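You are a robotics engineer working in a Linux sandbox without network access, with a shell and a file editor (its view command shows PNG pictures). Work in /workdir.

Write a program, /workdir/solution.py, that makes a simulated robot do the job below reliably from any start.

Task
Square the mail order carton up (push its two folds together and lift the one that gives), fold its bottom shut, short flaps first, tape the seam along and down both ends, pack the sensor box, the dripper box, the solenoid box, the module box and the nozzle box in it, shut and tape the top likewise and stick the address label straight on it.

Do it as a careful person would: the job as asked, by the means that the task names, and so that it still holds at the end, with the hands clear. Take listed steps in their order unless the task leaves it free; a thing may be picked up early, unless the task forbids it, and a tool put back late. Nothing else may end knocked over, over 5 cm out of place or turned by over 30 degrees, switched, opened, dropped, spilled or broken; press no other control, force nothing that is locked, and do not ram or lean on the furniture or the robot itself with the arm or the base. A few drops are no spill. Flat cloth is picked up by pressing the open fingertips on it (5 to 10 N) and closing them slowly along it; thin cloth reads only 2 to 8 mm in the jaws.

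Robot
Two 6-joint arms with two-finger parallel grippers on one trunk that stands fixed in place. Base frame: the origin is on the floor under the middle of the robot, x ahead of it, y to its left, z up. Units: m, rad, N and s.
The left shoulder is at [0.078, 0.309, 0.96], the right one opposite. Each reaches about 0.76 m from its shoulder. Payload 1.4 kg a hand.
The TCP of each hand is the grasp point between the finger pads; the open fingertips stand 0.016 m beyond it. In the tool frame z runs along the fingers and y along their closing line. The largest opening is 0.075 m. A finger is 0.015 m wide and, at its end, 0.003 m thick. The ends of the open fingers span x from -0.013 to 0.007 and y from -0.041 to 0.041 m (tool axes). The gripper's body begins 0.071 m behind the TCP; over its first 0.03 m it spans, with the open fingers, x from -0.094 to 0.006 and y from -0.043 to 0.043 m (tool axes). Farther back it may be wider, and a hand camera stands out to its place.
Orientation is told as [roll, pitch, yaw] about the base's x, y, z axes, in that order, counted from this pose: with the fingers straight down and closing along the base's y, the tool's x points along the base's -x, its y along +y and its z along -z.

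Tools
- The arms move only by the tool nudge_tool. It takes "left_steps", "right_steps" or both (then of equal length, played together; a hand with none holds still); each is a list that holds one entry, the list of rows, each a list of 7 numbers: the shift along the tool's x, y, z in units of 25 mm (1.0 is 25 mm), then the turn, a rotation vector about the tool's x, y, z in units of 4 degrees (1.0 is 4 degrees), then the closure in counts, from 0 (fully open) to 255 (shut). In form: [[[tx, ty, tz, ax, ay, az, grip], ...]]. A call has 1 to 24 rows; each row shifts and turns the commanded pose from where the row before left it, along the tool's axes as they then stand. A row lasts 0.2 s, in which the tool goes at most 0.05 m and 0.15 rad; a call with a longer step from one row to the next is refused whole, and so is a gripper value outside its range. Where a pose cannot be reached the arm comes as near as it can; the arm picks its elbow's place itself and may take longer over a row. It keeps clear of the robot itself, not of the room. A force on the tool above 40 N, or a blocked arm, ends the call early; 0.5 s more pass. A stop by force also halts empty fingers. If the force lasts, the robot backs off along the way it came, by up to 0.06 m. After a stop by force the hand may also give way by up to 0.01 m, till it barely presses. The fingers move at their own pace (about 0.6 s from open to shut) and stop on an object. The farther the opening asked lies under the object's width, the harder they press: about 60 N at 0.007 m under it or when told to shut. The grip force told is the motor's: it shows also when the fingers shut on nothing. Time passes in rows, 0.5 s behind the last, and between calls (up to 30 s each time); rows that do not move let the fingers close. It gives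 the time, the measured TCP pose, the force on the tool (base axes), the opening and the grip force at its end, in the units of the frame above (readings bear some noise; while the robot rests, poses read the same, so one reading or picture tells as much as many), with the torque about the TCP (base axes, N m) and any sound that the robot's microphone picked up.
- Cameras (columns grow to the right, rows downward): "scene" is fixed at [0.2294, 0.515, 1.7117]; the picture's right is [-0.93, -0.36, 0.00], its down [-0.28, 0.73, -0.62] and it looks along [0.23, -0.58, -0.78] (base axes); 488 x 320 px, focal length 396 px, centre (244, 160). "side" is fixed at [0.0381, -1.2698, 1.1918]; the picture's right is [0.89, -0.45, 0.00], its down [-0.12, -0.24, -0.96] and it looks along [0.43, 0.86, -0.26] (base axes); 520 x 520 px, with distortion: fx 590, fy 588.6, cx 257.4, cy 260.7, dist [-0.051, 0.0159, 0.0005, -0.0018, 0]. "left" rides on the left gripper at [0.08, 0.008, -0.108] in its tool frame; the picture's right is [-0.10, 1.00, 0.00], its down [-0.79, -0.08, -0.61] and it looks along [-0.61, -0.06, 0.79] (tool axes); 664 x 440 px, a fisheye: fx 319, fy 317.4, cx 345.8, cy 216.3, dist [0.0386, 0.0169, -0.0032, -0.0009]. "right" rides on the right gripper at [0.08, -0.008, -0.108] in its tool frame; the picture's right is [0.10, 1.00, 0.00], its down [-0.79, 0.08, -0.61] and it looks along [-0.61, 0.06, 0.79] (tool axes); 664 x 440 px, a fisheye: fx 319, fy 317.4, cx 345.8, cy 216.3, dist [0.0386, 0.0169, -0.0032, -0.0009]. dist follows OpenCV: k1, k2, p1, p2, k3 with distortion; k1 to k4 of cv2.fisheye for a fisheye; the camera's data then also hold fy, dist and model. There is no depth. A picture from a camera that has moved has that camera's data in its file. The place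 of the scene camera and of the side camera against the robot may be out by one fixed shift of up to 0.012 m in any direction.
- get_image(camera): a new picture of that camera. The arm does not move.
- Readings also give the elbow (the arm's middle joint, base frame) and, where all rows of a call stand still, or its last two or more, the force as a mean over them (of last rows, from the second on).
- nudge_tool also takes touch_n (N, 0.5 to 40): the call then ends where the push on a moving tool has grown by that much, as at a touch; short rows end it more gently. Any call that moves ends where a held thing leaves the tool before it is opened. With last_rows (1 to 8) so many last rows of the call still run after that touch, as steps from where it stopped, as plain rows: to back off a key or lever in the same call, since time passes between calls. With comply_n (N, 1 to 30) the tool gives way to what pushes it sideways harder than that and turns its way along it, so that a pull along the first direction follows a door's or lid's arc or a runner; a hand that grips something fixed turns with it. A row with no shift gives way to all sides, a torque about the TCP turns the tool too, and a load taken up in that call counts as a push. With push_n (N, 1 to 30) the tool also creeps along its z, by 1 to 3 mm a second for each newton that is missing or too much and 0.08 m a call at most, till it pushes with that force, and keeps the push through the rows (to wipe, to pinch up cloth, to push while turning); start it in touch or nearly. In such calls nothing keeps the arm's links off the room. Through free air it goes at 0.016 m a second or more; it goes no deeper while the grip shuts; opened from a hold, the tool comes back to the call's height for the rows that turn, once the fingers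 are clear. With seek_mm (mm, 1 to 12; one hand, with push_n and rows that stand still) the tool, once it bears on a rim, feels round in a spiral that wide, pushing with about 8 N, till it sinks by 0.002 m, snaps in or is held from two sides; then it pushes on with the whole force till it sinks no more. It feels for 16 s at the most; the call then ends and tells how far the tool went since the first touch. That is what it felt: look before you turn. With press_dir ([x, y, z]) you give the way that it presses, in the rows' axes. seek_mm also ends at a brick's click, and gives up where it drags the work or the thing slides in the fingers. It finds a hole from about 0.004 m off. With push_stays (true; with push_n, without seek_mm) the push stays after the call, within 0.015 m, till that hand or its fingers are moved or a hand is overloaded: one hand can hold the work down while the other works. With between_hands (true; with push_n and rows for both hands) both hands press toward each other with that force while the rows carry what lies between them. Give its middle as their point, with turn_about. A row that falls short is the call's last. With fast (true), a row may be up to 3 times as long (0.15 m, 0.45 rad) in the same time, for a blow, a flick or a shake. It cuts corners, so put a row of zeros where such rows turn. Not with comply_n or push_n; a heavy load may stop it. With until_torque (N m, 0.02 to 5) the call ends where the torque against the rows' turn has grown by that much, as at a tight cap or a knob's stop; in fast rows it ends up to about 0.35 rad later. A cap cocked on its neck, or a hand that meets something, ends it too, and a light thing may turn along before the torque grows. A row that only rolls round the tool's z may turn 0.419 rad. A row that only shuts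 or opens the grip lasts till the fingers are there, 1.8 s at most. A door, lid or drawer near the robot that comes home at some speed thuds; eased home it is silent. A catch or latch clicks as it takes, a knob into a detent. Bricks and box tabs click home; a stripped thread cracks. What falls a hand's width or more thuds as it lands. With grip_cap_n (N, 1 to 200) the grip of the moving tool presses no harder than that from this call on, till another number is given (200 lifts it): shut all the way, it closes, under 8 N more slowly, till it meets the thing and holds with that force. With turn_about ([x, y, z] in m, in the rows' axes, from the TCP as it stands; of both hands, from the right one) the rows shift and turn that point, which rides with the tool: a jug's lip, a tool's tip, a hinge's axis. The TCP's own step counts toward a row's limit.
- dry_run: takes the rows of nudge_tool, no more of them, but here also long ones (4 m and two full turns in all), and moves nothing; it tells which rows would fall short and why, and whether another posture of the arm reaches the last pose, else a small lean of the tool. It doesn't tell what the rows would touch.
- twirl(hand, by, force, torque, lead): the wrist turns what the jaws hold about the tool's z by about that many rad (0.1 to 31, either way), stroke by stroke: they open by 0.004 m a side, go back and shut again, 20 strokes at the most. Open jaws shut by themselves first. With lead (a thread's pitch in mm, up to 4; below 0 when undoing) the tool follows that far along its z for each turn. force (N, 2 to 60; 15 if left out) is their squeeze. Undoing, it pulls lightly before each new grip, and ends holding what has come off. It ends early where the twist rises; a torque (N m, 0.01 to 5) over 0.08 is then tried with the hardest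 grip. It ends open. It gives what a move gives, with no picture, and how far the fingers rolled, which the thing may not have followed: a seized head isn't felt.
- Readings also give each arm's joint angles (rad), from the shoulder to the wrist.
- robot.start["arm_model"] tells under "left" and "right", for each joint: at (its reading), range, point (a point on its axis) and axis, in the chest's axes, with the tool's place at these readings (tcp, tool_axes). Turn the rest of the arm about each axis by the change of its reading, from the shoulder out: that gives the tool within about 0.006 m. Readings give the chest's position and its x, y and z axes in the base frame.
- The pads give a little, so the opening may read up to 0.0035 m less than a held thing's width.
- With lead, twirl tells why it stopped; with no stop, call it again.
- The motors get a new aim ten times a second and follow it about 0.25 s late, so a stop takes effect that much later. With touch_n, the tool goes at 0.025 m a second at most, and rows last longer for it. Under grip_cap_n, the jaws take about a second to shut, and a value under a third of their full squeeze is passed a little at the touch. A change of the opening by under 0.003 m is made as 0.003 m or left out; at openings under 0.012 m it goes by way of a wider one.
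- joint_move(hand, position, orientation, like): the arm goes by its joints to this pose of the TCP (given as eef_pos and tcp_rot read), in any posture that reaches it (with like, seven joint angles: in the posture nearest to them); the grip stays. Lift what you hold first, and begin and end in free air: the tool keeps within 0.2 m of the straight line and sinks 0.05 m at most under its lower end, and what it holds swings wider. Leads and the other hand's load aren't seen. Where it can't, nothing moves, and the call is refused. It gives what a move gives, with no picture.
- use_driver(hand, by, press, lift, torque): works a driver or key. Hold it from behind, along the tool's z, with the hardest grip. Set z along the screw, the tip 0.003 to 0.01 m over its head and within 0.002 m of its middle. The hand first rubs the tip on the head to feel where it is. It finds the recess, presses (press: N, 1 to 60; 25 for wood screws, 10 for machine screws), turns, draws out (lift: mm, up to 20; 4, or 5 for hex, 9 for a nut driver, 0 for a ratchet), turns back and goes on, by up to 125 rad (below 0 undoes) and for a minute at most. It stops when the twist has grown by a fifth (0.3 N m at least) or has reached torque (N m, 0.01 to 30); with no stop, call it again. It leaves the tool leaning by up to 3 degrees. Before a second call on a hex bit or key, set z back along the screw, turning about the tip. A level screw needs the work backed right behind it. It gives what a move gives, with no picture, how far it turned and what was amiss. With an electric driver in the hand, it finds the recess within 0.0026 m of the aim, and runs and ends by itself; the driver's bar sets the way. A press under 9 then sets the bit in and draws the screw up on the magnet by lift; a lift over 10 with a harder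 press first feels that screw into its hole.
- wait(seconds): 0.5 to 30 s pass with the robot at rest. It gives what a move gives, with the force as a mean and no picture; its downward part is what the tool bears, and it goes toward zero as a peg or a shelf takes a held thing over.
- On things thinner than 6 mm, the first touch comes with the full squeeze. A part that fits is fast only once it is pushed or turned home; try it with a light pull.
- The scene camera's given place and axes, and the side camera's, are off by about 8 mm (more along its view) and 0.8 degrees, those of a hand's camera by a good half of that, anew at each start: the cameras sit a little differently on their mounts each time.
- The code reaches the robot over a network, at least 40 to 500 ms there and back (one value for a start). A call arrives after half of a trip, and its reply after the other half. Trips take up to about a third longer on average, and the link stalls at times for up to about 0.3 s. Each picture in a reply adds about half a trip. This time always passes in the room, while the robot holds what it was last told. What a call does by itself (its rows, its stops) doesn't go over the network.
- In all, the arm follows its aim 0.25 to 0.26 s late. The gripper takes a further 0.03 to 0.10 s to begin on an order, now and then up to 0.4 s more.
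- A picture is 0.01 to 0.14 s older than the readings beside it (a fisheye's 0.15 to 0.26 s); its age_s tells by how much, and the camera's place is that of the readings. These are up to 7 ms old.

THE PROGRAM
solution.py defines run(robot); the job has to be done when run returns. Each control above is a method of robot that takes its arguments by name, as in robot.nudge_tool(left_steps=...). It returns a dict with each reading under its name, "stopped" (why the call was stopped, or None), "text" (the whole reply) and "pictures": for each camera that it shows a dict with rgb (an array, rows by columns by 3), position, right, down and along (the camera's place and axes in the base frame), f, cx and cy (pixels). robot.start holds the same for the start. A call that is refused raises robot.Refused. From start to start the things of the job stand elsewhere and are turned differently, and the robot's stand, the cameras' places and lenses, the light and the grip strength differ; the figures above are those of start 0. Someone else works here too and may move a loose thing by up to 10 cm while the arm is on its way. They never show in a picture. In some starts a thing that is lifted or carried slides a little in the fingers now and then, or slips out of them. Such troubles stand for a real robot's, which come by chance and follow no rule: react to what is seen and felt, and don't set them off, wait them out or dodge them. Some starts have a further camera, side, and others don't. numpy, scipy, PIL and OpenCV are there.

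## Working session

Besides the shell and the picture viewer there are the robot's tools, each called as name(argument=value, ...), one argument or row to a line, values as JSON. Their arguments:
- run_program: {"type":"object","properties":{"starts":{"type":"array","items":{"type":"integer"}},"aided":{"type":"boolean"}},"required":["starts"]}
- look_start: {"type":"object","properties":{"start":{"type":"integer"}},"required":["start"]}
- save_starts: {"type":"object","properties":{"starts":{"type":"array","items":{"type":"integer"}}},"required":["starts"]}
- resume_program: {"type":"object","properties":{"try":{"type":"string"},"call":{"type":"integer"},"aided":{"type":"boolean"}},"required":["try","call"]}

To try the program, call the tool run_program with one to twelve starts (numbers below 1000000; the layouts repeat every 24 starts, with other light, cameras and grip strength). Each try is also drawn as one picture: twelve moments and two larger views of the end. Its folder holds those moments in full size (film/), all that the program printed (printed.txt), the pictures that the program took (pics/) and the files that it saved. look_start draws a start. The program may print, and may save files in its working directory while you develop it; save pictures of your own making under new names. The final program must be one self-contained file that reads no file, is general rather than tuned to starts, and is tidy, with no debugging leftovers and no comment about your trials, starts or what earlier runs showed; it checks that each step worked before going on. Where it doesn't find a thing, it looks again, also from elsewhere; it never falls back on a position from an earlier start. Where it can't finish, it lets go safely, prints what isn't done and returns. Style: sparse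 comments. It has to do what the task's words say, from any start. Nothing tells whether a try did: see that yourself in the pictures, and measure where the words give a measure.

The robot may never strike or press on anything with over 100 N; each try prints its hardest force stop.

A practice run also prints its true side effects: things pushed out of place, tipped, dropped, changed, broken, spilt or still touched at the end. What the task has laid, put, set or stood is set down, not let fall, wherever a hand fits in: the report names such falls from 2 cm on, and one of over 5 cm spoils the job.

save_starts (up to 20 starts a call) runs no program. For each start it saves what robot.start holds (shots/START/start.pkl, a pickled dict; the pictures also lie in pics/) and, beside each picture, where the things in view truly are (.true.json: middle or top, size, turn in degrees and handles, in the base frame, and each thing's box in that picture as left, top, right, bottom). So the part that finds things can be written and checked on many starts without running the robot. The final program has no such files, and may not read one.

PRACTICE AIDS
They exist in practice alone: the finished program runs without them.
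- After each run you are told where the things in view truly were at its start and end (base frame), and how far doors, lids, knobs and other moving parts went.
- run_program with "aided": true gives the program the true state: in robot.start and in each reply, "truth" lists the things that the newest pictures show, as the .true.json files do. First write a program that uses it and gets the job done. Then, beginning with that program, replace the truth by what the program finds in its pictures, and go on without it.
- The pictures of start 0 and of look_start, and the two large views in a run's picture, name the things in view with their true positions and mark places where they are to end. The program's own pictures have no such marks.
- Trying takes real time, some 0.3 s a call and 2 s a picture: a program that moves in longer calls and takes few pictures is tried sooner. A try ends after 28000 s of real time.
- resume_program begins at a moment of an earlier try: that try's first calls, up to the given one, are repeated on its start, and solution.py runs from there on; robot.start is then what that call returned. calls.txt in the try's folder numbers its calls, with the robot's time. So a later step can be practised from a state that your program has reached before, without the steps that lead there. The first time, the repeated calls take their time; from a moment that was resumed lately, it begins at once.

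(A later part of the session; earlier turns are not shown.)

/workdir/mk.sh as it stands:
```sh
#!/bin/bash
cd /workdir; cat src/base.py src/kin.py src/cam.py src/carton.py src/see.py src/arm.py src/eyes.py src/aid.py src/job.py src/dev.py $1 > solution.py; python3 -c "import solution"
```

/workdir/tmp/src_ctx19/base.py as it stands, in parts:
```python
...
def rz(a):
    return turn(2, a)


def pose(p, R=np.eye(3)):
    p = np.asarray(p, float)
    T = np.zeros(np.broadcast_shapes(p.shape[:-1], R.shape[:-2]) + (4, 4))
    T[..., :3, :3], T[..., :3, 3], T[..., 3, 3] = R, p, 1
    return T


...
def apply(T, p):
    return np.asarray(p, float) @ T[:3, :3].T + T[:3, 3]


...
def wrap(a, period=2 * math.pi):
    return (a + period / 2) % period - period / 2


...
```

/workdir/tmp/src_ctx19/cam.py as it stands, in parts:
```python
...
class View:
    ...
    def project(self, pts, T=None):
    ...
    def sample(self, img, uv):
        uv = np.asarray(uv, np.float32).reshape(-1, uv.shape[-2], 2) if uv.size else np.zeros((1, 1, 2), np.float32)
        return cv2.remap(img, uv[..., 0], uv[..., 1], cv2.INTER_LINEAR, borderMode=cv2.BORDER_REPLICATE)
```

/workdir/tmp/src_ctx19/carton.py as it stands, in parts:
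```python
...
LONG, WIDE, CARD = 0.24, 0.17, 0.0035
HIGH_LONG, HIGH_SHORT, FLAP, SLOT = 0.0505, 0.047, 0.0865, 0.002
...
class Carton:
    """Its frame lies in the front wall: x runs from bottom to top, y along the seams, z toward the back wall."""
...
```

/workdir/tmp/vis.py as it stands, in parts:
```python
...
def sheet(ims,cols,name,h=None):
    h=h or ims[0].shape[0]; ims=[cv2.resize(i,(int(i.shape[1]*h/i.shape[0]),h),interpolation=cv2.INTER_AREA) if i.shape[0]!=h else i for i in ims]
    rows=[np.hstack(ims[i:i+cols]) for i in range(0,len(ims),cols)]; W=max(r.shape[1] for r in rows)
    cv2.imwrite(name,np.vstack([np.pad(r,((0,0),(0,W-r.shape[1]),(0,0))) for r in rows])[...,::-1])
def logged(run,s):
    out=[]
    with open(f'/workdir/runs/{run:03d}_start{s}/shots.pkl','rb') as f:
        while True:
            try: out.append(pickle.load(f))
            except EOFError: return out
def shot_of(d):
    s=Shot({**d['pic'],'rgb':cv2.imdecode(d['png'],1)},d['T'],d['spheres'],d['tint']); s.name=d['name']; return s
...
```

```bash
cd /workdir; ./mk.sh exp24.py; cat tmp/tape.py; python3 tmp/tape.py 091 27 31 34 35 36; ls runs/091_start36/film; sed -n '/def seam_frame/,/def box_grasps\|def box_balls/p' src/job.py
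```

```text
import sys; sys.path.insert(0,'/workdir/tmp')
from vis import *
from builtins import print
def seam(c):
    M=c.middle; yaw=wrap(math.atan2(M[1,1],M[0,1])-2.1,math.pi)+2.1
    return pose([*M[:2,3],M[2,3]+HIGH_LONG+CARD/2],rz(yaw))
def unrolled(sh,c,res=0.001):
    S=seam(c); end=LONG/2+CARD; s,y=np.meshgrid(np.arange(-end-0.09,end+0.09,res),np.arange(-0.05,0.05,res))
    P=apply(S,np.stack([np.clip(s,-end,end),y,-np.maximum(np.abs(s)-end,0)],-1)); n=np.where((np.abs(s)>end)[...,None],np.sign(s)[...,None]*S[:3,0],EZ)
    face=(unit(sh.T[:3,3]-P)*n).sum(-1); uv=sh.project(P)
    return sh.sample(sh.rgb,uv)*(face>0.15)[...,None],sh.sample(sh.tone,uv),face
if __name__=='__main__':
    run=int(sys.argv[1]); ims=[]
    for s in map(int,sys.argv[2:]):
        L=[d for d in logged(run,s) if d['tag']=='tape ends']
        for k in range(0,len(L),3):
            for d in L[k:k+2]:
                im=unrolled(shot_of(d),Carton(*d['carton']))[0].astype(np.uint8); im=np.clip(im*1.3,0,255).astype(np.uint8); cv2.putText(im,'%d:%d'%(s,d['n']),(2,12),0,0.4,(255,255,255)); ims.append(im)
    sheet(ims,2,'tmp/o.png',150)
00_0s.png
01_701s.png
02_1058s.png
03_1216s.png
04_1314s.png
05_1461s.png
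06_1551s.png
07_1687s.png
08_1810s.png
09_1860s.png
10_1881s.png
11_1967s.png
    def seam_frame(self):
        """Frame on the middle of the shut flaps: x along the seam toward the left, z up."""
        M = self.carton.middle
        yaw = wrap(math.atan2(M[1, 1], M[0, 1]) - 2.1, math.pi) + 2.1
        return pose([*M[:2, 3], M[2, 3] + HIGH_LONG + CARD / 2], rz(yaw))

    def rolling(self, S, along, up, tilt):
        """The tool's pose with the gun's roller at this place in the seam's frame."""
        c, s = math.cos(tilt * D2R), math.sin(tilt * D2R)
        A = np.array([[s, -c, 0], [0, 0, 1], [-c, -s, 0]])
        return S @ pose(np.array([along, 0, up]) - A @ ROLLER, A) @ (self.grasp if self.right.holds else TAPING_GRASP)

    def press_top(self, options, gap, partner, cost, force=20, check=False):
        """Sets the left hand down on the shut flaps, at the best of these poses that leaves the right arm room."""
        L, c = self.left, self.carton
        ways = pose(np.outer([0.075, 0.03, 0], EZ)) @ options[:, None]
        shut = c.folded(c.upper, (0, 2), math.pi / 2)
        score = self.rate(L, ways, self.fixed(), shut.boxes(), gap, False, cost=cost)
        best = np.argsort(cost - score)[:300]
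        q = L.solve(options[best])[0]
        room = np.min([self.clearance(L, q, (), (), gap, p) for p in partner], 0)
        k = np.argmax(np.minimum(score[best], room / 0.025) - cost[best])
        print('hold', score[best[k]].round(2), room[k].round(3), q[k])  #dev
        if min(score[best[k]], room[k] / 0.015) < -0.2:
            raise Failed("the left hand can't hold the flaps")
        way = ways[best[k]]
        self.reach(L, way[0], gap)
        self.refine(L, within=0.003)
        if check:
            self.confirm(L)
        L.push = -8 * EZ
        self.follow({L: way[1]}, 0.06, hold=0)
        L.push = -force * EZ
        self.follow({L: way[2]}, 0.04, hold=2)
        self.carton = shut

    def brace(self, partner, force=20):
        """Holds the shut carton down by the left half of its top, clear of these postures of the right arm."""
        S = self.seam_frame()
        heading, lean, spin, along, side = grid(np.arange(-75, 31, 15) * D2R, np.arange(25, 71, 15) * D2R, np.arange(-90, 91, 45) * D2R,
                                                (-0.06, -0.03, 0, 0.03, 0.06), (-0.05, -0.042))
        options = tip_pose(apply(S, np.c_[along, side, 0 * side]), aimed(self.left.heading(S[:3, 3]) + heading, lean, spin))
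        self.press_top(options, 0, partner, 0.3 * lean + 5 * np.abs(along + 0.02), force)

    def lift_off(self, arm, height=0.06):
        arm.push = None
        self.follow({arm: pose(height * EZ) @ arm.goal}, 0.08)

    def roller(self, S):
        return apply(inv(S) @ self.right.T @ inv(self.grasp), ROLLER)

    def roll(self, S, along, up, tilt, push=(0, 0), speed=0.04):
        """Rolls the gun to a place in the seam's frame, pressing by push; tells where the roller has got to."""
        R = self.right
        R.push = S[:3, :3] @ [push[0], 0, push[1]]
        self.follow({R: pose(self.drift * S[:3, 1]) @ self.rolling(S, along, up, tilt)}, speed)
        at = self.roller(S)
        self.drift = np.clip(self.drift - 0.5 * at[1], -0.012, 0.012)
        print('      roll', np.round([along * 1e3, up * 1e3, tilt]), push, '->', (at * 1e3).round(), felt(R) @ S[:3, :3] // 0.5 / 2)  #dev
        return at[0], at[2]

    def start_tape(self, S):
        """Lays the tape up the near end and over the edge, while the left hand holds the flaps down."""
        R, r, end = self.right, ROLLER_R, LONG / 2 + CARD
        self.reach(R, self.rolling(S, -end - r - 0.035, -0.05, -10), hold=2)
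        self.check_gun()
        R.point, self.drift = apply(inv(self.grasp), ROLLER), 0.0
        self.follow({R: self.rolling(S, -end - r - 0.03, -0.05, -10)}, 0.06)
        partner = R.solve(np.array([self.rolling(S, a, r, -10) for a in (-end, -0.08, -0.035)]))[0]
        along, lean, twist, flip = grid((0.02, 0.035, 0.05), np.arange(-30, 61, 10) * D2R, np.arange(-20, 21, 10) * D2R, (1, -1))
        A = rz(twist) @ frame(ry(lean) @ -EZ, y=flip[:, None] * EY)
        self.press_top(S @ tip_pose(np.outer(along, EX), A), 0.075, partner, np.abs(twist) + 0.5 * np.abs(lean - 0.3) + 5 * along, check=True)
        self.refine(R, within=0.003)
        self.heard.clear()
        self.roll(S, -end - r, -0.05, -10)
        wall = self.roll(S, -end - r, -0.05, -10, (7, 0))[0]
        self.roll(S, -end - r, -0.026, -10, (7, 0))
        if "rip" not in self.heard:
            self.roll(S, -end - r - 0.04, -0.026, -10)
            self.lift_off(self.left)
            raise Failed("the tape doesn't take")
        for up in (-0.01, *np.arange(-0.002, 0.04, 0.005)):
            along = self.roll(S, wall, up, -10, (5, 1))[0]
            if along > wall + r + 0.005:
                break
        R.goal = pose(self.drift * S[:3, 1]) @ self.rolling(S, along, r, -10)
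        for along in np.linspace(max(along, wall + 0.03) + 0.01, -0.04, 3):
            if self.roll(S, along, r, -10, (1, -8))[1] < 0:
                raise Failed("the tape gun has slipped off the top")

    def end_tape(self, S):
        L, R, r, end = self.left, self.right, ROLLER_R, LONG / 2 + CARD
        self.lift_off(L)
        self.park(L)
        for along, tilt in ((0, -20), (0.045, -33), (0.085, -45)):
            top = self.roll(S, along, r, tilt, (1, -8))[1]
        partner = R.solve(np.array([self.rolling(S, *p) for p in ((0.09, r, -45), (end + r, -0.05, -48), (end + r, -0.04, -15))]))[0]
        self.brace(partner)
        for along in np.arange(end - 0.01, end + 0.04, 0.007):
            if self.roll(S, along, r, -48, (1, -6))[1] < top - r:
                break
        self.roll(S, end + r, top - r - 0.016, -48, (0, -1))
        self.heard.clear()
        for down in np.arange(0.018, 0.06, 0.008):
            if self.roll(S, end + r, top - r - down, -48, (-7, -1))[1] < -0.04 or "snap" in self.heard:
                break
        tilt = -48
        while "snap" not in self.heard and tilt < -8:
            tilt += 8
            self.roll(S, end + max(r, 0.025 * math.sin((tilt + 64) * D2R)), -0.046, tilt, (-5, 0))
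        for along, up in ((0.03, -0.045), (0.04, 0), (0.02, 0.05)):
            self.roll(S, end + r + along, up, tilt)
        R.push, R.point = None, TIP * EZ
        self.lift_off(L)

    def can_tape(self):
        r, end = ROLLER_R, LONG / 2 + CARD
        steps = (-end - r - 0.03, -0.05, -10), (-end, 0.03, -10), (0.085, r, -45), (end + r, -0.05, -48), (end + r, -0.045, -15)
        return self.stands_at(TAPING, 3) and self.right.solve(np.array([self.rolling(self.seam_frame(), *step) for step in steps]))[1].min() > 0.05

    def tape_shows(self):
        """Looks at both ends of the shut carton; tells whether tape shows on both and on both halves of the seam."""
        S, end = self.seam_frame(), LONG / 2 + CARD
        for arm in self.arms:
            target = apply(S, [arm.side * end, 0, -0.02])
            self.view_along(arm, target, -arm.side * S[:3, 0], (0.18, 0.24, 0.3), (20, 30, 40, 50, 60), "looking at the tape")
        shots = self.shoot(*self.arms, "scene")
        patches = [((side * end,), -np.linspace(0.015, 0.035, 5), side * EX) for side in (-1, 1)]
        patches += [(side * np.linspace(0.01, 0.11, 11), (0,), EZ) for side in (-1, 1)]
        contrasts = [max(tape_contrast(shot, S, *patch) for shot in shots) for patch in patches]
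        print('tape contrasts', np.round(contrasts, 2))  #dev
        return min(contrasts) > 0.08

    def tape(self):
        self.park(self.left)
        self.take_gun(self.things["gun"][0], TAPING_GRASP)
        self.see_carton()
        S = self.seam_frame()
        self.start_tape(S)
        self.aid_note('mid tape')  #dev
        self.end_tape(S)
        self.strips += 1
        self.park(self.left)
        self.put_gun(self.gun_spot)
        self.carton = self.carton.but(taped=self.taped + 1)
        try:
            self.see_carton()
            self.tag = 'tape ends'  #dev
            if not self.tape_shows() and self.strips < 3:
                raise Failed("the tape doesn't show all along the seam and down both ends")
        except Failed:
            self.carton = self.carton.but(taped=self.taped - 1)
            raise
        self.strips, self.long_flaps_shut = 0, False

    def box_grasps(self, name):
```

View /workdir/tmp/o.png

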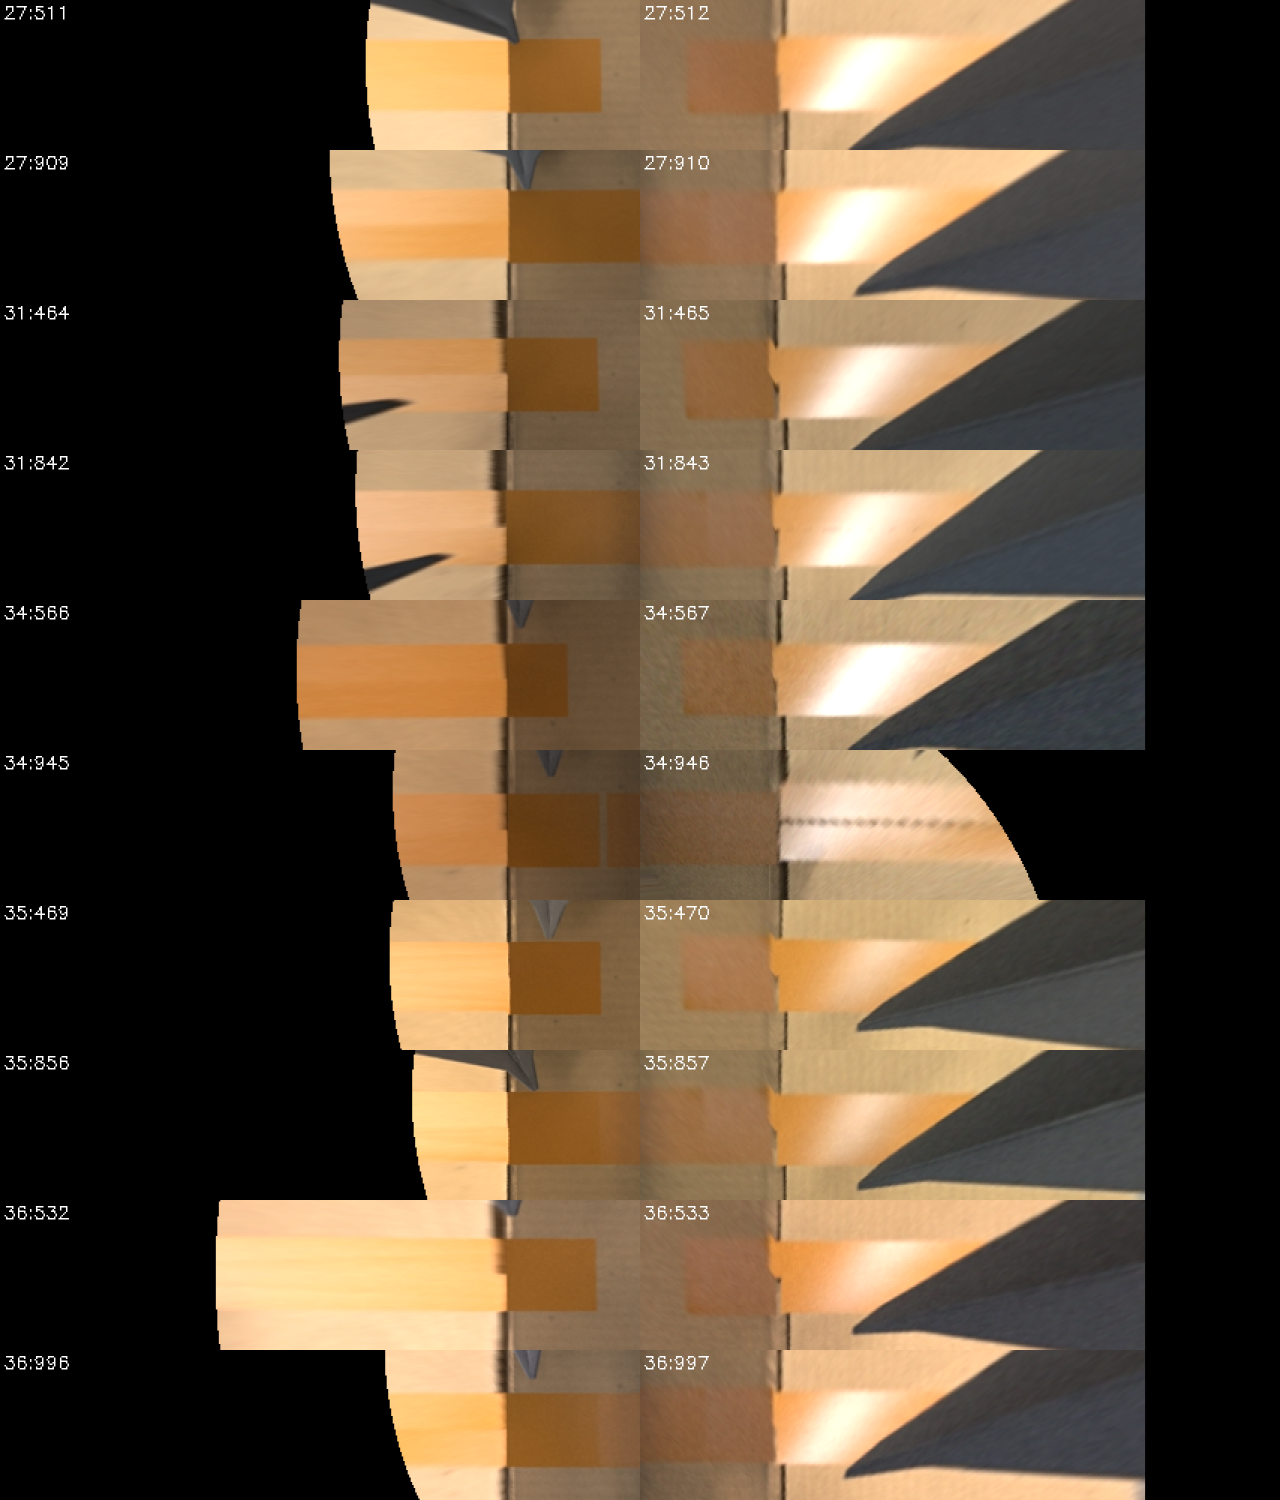

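```bash
cd /workdir; sed -n '/def label_spot/,/def take_label/p' src/job.py; grep -n "KINDS =" -A22 src/see.py; grep -n "def find_feeder" -B8 -A12 src/see.py; grep -n "def tape_contrast" -A14 src/see.py; grep -n "def view_along" -A12 src/*.py; grep -n "def shows_inside" -A10 src/eyes.py;  sed -n '/== take the label/,$p' runs/091_start36/log.txt | cut -c1-220
```

```text
    def label_spot(self):
        """Where the label's middle goes: on the right half of the top, its long side along the seam."""
        return self.foot_frame() @ pose([0, -0.04, 2 * HIGH_LONG + 1.5 * CARD])

    def label_way(self, spot, grasp):
        """Tool poses that touch the label's far edge down, lay it flat from there and draw away."""
        steps = ((0.076, 0.1, 25), (0.076, 0.07, 25), (0.077, 0.056, 25), (0.089, 0.038, 25), (0.096, 0.02, 25), (0.098, 0.009, 27),
                 (0.098, 0.014, 27), (0.135, 0.022, 27), (0.14, 0.08, 27))
        return np.stack([spot @ tip_pose([LABEL[0] - back, 0, up], ry(pitch * D2R) @ grasp) for back, up, pitch in steps], -3)

    def label_pick(self, place):
        """The worth, poses and grasp of the left hand's best way to the label, if the carton stands at this place."""
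        L, P = self.left, self.things["feeder"][0]
        shift = pose([*place[:2], TABLE], rz(place[2])) @ inv(self.foot_frame())
        boxes = self.carton.but(T=shift @ self.carton.T).boxes()
        heading, pitch, flip = grid(np.arange(-30, 31, 10) * D2R, np.arange(5, 31, 5) * D2R, (1, -1))
        grasp = frame(rz(heading)[..., 0], y=flip[:, None] * EZ)
        T = P @ tip_pose([0.016 - LABEL[0], 0, 0], ry(pitch) @ grasp)
        pick = np.stack([T @ pose([0, 0, -0.04]), T, pose(0.04 * EZ) @ T, pose(0.1 * EZ) @ T], 1)
        score = np.minimum(self.rate(L, pick, self.fixed(("feeder",)) + boxes, [(P @ FEEDER[0], FEEDER[1])], 0.03, False),
                           self.rate(L, self.label_way(shift @ self.label_spot(), grasp), self.fixed(), boxes, 0.0, False))
        k = np.argmax(score - np.abs(heading) - pitch)
        print('label', np.round(place, 2), score[k].round(2), heading[k] / D2R, pitch[k] / D2R, flip[k])  #dev
        return score[k], pick[k], grasp[k]

    def take_label(self):
8:KINDS = [*dict.fromkeys(colour[0] for colour in COLOURS), "white", "dark", "hidden"]
9-KIND_OF = np.array([KINDS.index(colour[0]) for colour in COLOURS], np.uint8)[
10-    norm(grid(*[np.arange(-80, 80) / 50] * 2).T[:, None] - [colour[1:] for colour in COLOURS]).argmin(1)].reshape(160, 160)
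11-TABLE_SPOTS = grid(np.linspace(0.38, 0.8, 30), np.linspace(-0.75, 0.35, 70), (TABLE,)).T
12-
13-
14-def worth(rest=-0.25, **given):
15-    """What a point of a model gains by falling on each kind of pixel."""
16-    return np.array([{"table": -1, "dark": 0, "hidden": 0, **given}.get(kind, rest) for kind in KINDS], np.float32)
17-
18-
19-def among(*kinds):
20-    return np.isin(KINDS, kinds)
21-
22-
23-def table_colour(tone):
24-    """The table's colour in a picture that shows much of the carton too: the two lie a known step apart."""
25-    cells = tone[::3, ::3].reshape(-1, 3)
26-    counts = cv2.GaussianBlur(np.histogram2d(*cells[cells[:, 2] > 4.2, :2].T, 80, [[-0.8, 0.8]] * 2)[0], (0, 0), 1)
27-    both = counts * np.roll(counts, (-16, 20), (0, 1))
28-    return np.r_[np.array(divmod(both.argmax(), 80)) * 0.02 - 0.79, 5.0]
29-
30-
267-    ring = rz(np.arange(12) * math.pi / 6)[..., 0]
268-    hub = [(pose(middle, rz(k * math.pi / 6)), radius * np.array([0.975, 0.26, 0.03])) for k in range(6)]
269-    red = np.vstack([middle + 0.8 * radius * ring, face_points(*zip(HANDLE), 30)])
270-    gains = np.array([worth(red=1)] * len(red) + [worth(tape=1, card=0.7)] * len(ring))
271-    return find(shots, [HANDLE, *hub], ("red",), np.vstack([red, middle + 0.047 * ring]), gains, GUN_HIGH,
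272-                [*area(centre, reach, 0.02), around(0, 3, 0.2)], guess)
273-
274-
275:def find_feeder(shots, centre, reach, guess=None):
276-    half = np.r_[LABEL, 0.0002]
277-    sheet, sides = face_points([np.eye(4)], [half], 50), face_points(*zip(FEEDER), 90)
278-    sides = sides[(sides[:, 2] < -0.04) & (sides[:, 0] > 0)]
279-    gains = np.array([worth(white=0.6, grey=0.3, dark=-0.3)] * len(sheet) + [worth(-0.5, dark=0.6, table=-0.7)] * len(sides))
280-    return find(shots, [(np.eye(4), half)], ("white",), np.vstack([sheet, sides]), gains, LABEL_HIGH,
281-                [*area(centre, reach, 0.02), around(0, 1.2, 0.2)], guess)
282-
283-
284-def find_board(shots, centre, reach, guess=None):
285-    points = face_points(*zip(BOARD), 120)
286-    return find(shots, [BOARD], ("white",), points, worth(white=1, grey=0), TABLE,
287-                [*area(centre, reach, 0.03), around(0, 0.6, 0.15)], guess, (0.02, 0.01, 0.006))
360:def tape_contrast(shot, S, along, up, normal):
361-    """How much the seam's band differs from the card beside it on a patch of the shut carton; 0 where that isn't in view."""
362-    x, z, y = grid(along, up, (-0.042, -0.035, -0.01, 0, 0.01, 0.035, 0.042))
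363-    points, band = apply(S, np.c_[x, y, z]), np.abs(y) < 0.02
364-    uv = shot.project(points)
365-    seen = ~among("dark", "hidden")[shot.kinds(uv)] & (unit(shot.T[:3, 3] - points) @ S[:3, :3] @ normal > 0.15)
366-    if min((seen & band).sum(), (seen & ~band).sum()) < 6:
367-        return 0.0
368-    tone = shot.sample(shot.tone, uv)[0]
369-    return norm(np.median(tone[seen & band], 0) - np.median(tone[seen & ~band], 0))
src/eyes.py:134:    def view_along(self, arm, target, direction, distances, heights, what):
src/eyes.py-135-        """Takes a hand to where its camera looks at the target as nearly in this direction as it can."""
src/eyes.py-136-        options = self.viewpoints(arm, target, distances, heights, range(-90, 91, 30))[0]
src/eyes.py-137-        cost = 2 * unit((options @ arm.mount)[:, :3, 3] - target) @ direction
src/eyes.py-138-        self.reach(arm, options[self.choose(arm, options[:, None], self.everything(), cost=cost, what=what)], hold=2)
src/eyes.py-139-
src/eyes.py-140-    def look(self, target, distance, arms=None, other_view=False, steep=False):
src/eyes.py-141-        """Pictures of a place from the free hands and from the scene camera."""
src/eyes.py-142-        target = np.array(target, float)
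src/eyes.py-143-        arms = sorted((arm for arm in arms or self.arms if not arm.holds), key=lambda arm: norm(arm.tip - target))
src/eyes.py-144-        return self.shoot(*[arm for arm in arms if self.view_from(arm, target, distance, other_view, steep)], "scene")
src/eyes.py-145-
src/eyes.py-146-    def calibration_poses(self, arm):
279:    def shows_inside(self, name):
280-        """Whether a box's colour shows through the mouth of the open carton."""
281-        M = self.carton.middle
282-        mouth = apply(M, grid((HIGH_LONG,), np.linspace(-0.46, 0.46, 40) * LONG, np.linspace(-0.44, 0.44, 30) * WIDE).T)
283-        shots = self.look(M[:3, 3], 0.36, [self.left], steep=True)
284-        share = max(np.mean(shot.kinds(shot.project(mouth)) == KINDS.index(BOXES[name][0])) for shot in shots)
285-        print('   inside', name, share)  #dev
286-        return share > 0.008
287-
288-    def see_carton(self, *arms):
289-        """Finds the carton where it is expected; failing that, looks from elsewhere and for it in other states."""
[1017 1865s] == take the label
  [1021] seek feeder [0.654 0.139 0.815] | share 1.08 err 3 mm 1 deg
label [ 0.47 -0.13 -0.56] 1.0 0.0 10.0 1.0
   astray 1023 left [0.018 0.046] [-0.004  0.018  0.021  0.009 -0.007 -0.004] [-1.1  0.4 -3.7]
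  [1028] glance feeder [0.654 0.139 0.815] | share 1.01 err 4 mm 1 deg moved 3
  [1030] label near 
  [1037] label held  label off [ -3. -12.  53.]
[1037 1890s] == stick the label on
  [1041] confirm up1 0.466 -0.132 yaw -32 sh 91 fl [90 90 90 90] [90 90 90 90] | share 0.93 err 2 mm 0.2 deg sh 0 [0 0 0 0]
hold 1.0 0.007 [-0.54   0.965 -0.394 -1.349  0.633 -0.276]
  [1069] see up1 0.478 -0.143 yaw -31 sh 91 fl [90 90 90 90] [90 90 90 90] | share 0.93 err 1 mm 0.3 deg sh -0 [0 0 0 0]
[1069 1958s] == draw back
[1069 1958s] == draw back
[1070 1963s] == draw back
[1070 1963s] == draw back
The carton is packed, taped and labelled.
END t 1967 cpu 132 taped 2 packed 5 gun 1 label 1
```

```bash
cd /workdir; sed -n 1,8p src/see.py; sed -n '/^class Shot/,/^def /p' src/see.py; grep -n "^LABEL\|^FEEDER" src/*.py; sed -n '/^def find(/,/^def /p' src/see.py;  cat > tmp/lab.py <<'E'
import sys; sys.path.insert(0,'/workdir/tmp')
from vis import *
from builtins import print
run=int(sys.argv[1]); ims=[]
for s in map(int,sys.argv[2:]):
    L=[d for d in logged(run,s) if d['tag']=='stick the label on']
    for d in L[-3:]:
        c=Carton(*d['carton']); sh=shot_of(d); M=c.middle; S=pose([*M[:2,3],M[2,3]+HIGH_LONG+CARD],rz(wrap(math.atan2(M[1,1],M[0,1])+0.6,math.pi)-0.6))
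        x,y=np.meshgrid(np.arange(-0.14,0.14,0.0015),-np.arange(-0.11,0.11,0.0015)); im=sh.sample(sh.rgb,sh.project(apply(S,np.stack([x,y,0*x],-1)))).astype(np.uint8)
        cv2.putText(im,'%d %s'%(s,d['name']),(2,12),0,0.4,(255,255,0)); ims.append(im)
sheet(ims,6,'tmp/o.png',147)
E
python3 tmp/lab.py 091 27 31 34 35 36 37 40 42 43 44
```

```text
# ---------------------------------------------------------------- finding things in pictures
# colours as log(R/G) and log(B/G), counted from the table's
COLOURS = [("table", 0, 0), ("grey", 0.13, -0.12), ("card", 0.33, -0.41), ("tape", 0.52, -0.7), ("red", 0.9, -0.13), ("red", 0.55, -0.13),
           ("blue", -0.3, 0.4), ("green", -0.5, -0.42), ("green", -0.2, -0.3), ("teal", -0.5, -0.09), ("yellow", 0.33, -0.95),
           ("yellow", 0.22, -0.6), ("purple", 0.33, 0.48)]
KINDS = [*dict.fromkeys(colour[0] for colour in COLOURS), "white", "dark", "hidden"]
class Shot(View):
    """A picture whose pixels are sorted by colour; the robot, given as spheres, hides some."""

    def __init__(self, pic, T, spheres, tint=None):
        super().__init__(pic)
        self.T = T
        logs = np.log(cv2.GaussianBlur(self.rgb.astype(np.float32), (0, 0), 0.7) + 8)
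        tone = logs @ np.array([[1, 0, 1 / 3], [-1, -1, 1 / 3], [0, 1, 1 / 3]], np.float32)
        uv = self.project(TABLE_SPOTS)
        table = self.sample(tone, uv[np.all((uv > 0) & (uv < self.size - 1), 1)])[0]
        self.tint = table_colour(tone) if tint is None else tint
        like = table[(norm(table[:, :2] - self.tint[:2]) < 0.05) & (table[:, 2] > 4.2)]
        if len(like) > 40:
            self.tint = np.median(like, 0)
        self.tone = tone - self.tint.astype(np.float32)
        u, v, light = cv2.split(self.tone)
        self.kind = KIND_OF[tuple(np.clip(c * 50 + 80.5, 0, 159).astype(np.int16) for c in (u, v))]
        self.kind[(self.kind == 1) & (light > 0.08) | (self.kind < 2) & (logs[..., 0] > 5.49)] = KINDS.index("white")
        self.kind[(self.kind < 2) & (light < -0.6)] = KINDS.index("dark")
        self.kind[cv2.morphologyEx((self.kind == 0).astype(np.uint8), cv2.MORPH_TOPHAT, np.ones((5, 5))) > 0] = KINDS.index("grey")
        near = np.zeros_like(self.kind)
        for level, swell in ((1, 1.9), (2, 1.1)):
            for centre, p, radius in zip(self.project(spheres[0]), apply(inv(T), spheres[0]), spheres[1]):
                if p[2] > 0.3 * norm(p) and norm(p) > radius + 0.03:
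                    cv2.circle(near, centre.astype(int).tolist(), int(self.f[0] * (swell * radius / norm(p) + 0.012 * (3 - level))), level, -1)
        self.kind[near + (self.kind == KINDS.index("dark")) > 1] = KINDS.index("hidden")
        self.kind[[0, -1]] = self.kind[:, [0, -1]] = KINDS.index("hidden")

    def hide(self, carton):
        """Counts what the carton covers as out of sight."""
        rows, columns = np.nonzero(among("card", "tape", "dark")[self.kind])
        covered = np.isfinite(hit_depth(self.T[:3, 3], self.rays(np.c_[columns, rows]), *carton.plates()))
        self.kind[rows[covered], columns[covered]] = KINDS.index("hidden")
        return self

    def kinds(self, uv):
        at = np.clip(uv + 0.5, 0, self.size - 1).astype(np.int32)
        return self.kind[at[..., 1], at[..., 0]]

    def edges(self, uv, normal, span, inside, rim):
        """Looks along normals for an edge of a thing of the inside colours: gives its offset, its strength, and if it could show."""
        t = np.arange(-math.ceil(span.max()) - 3, math.ceil(span.max()) + 4.0)
        line = uv[:, None] + normal[:, None] * t[:, None]
        aside = normal[:, None, ::-1] * [1.0, -1.0]
        tone = sum(self.sample(self.tone, line + k * aside) for k in (-1.2, 0, 1.2)) / 3
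        step = norm((tone[:, 3:-1] - tone[:, 1:-3]) * [1.5, 1.5, 1])
        before, here, after = step[:, :-2], step[:, 1:-1], step[:, 2:]
        kind, t = self.kinds(line), t[3:-3]
        blind = among("hidden", *["dark"] * (not inside[KINDS.index("white")]))[kind]
        inner, outer = inside[kind[:, :-6]] | inside[kind[:, 1:-5]], inside[kind[:, 6:]] & inside[kind[:, 5:-1]]
        fits = np.where(rim[:, None], inner & ~outer & ~blind[:, 6:], (inner | outer) & (kind[:, 3:-3] != len(KINDS) - 1))
        strength = np.minimum(here / 0.3, 1) * (fits & (here >= before) & (here >= after) & (np.abs(t) <= span[:, None]))
        rows, k = np.arange(len(uv)), np.argmax(strength / (1 + (t / span[:, None]) ** 2), 1)
        a, b, c = before[rows, k], here[rows, k], after[rows, k]
        middle = len(t) // 2
        return t[k] + 0.5 * (a - c) / np.minimum(a - 2 * b + c, -1e-6), strength[rows, k], ~blind[:, middle:middle + 7:6].any(1)


def hit_depth(origin, dirs, poses, halves):
src/see.py:205:LABEL, LABEL_HIGH = np.array([0.057, 0.038]), TABLE + 0.075
src/see.py:206:FEEDER = pose([0.026, 0, -0.0375]), np.array([0.059, 0.06, 0.0375])
def find(shots, parts, colours, points, gains, high, axes, guess, spans=(0.008, 0.004, 0.003)):
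    """Finds a thing that stands on the table: its pose, its half sizes and how sure that is.

    Away from where it is expected, a find counts only as far as one picture shows the whole thing from near by.
    """
    poses, halves = (np.array(column) for column in zip(*parts))
    sigma = (0.008, 0.008, 0.15, 0.008, 0.15, 0.15)[:len(axes)]

    def settled(T):
        x, _, share = fit(shots, lambda x: T @ placed(x) @ poses, halves, sigma, among(*colours), spans, step=0.005)
        T = T @ placed(x)
        if len(x) > 3 and T[2, 3] - np.abs(T[2, :3]) @ halves[0] < TABLE - 0.005:
            share = 0.0
        if guess is not None and np.all(np.array(apart(T, guess)) < [0.015, 0.15]):
            return T, halves[0], 1.2 * share
        sight = max(np.mean(shot.kinds(shot.project(apply(T, points))) != KINDS.index("hidden"))
                    * min(1, shot.f[0] / norm(T[:3, 3] - shot.T[:3, 3]) / 600) ** 0.5 for shot in shots)
        return T, halves[0], share * min(1, sight / 0.85) ** 2

    starts = [pose(high * EZ) @ placed(x) for x, _ in scan(shots, points, gains, lambda X: pose(high * EZ) @ placed(X), axes, 4)]
    return surest(settled(T) for T in starts + ([] if guess is None or abs(guess[2, 3] - high) > 0.001 else [guess]))


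def area(centre, reach, step):
```

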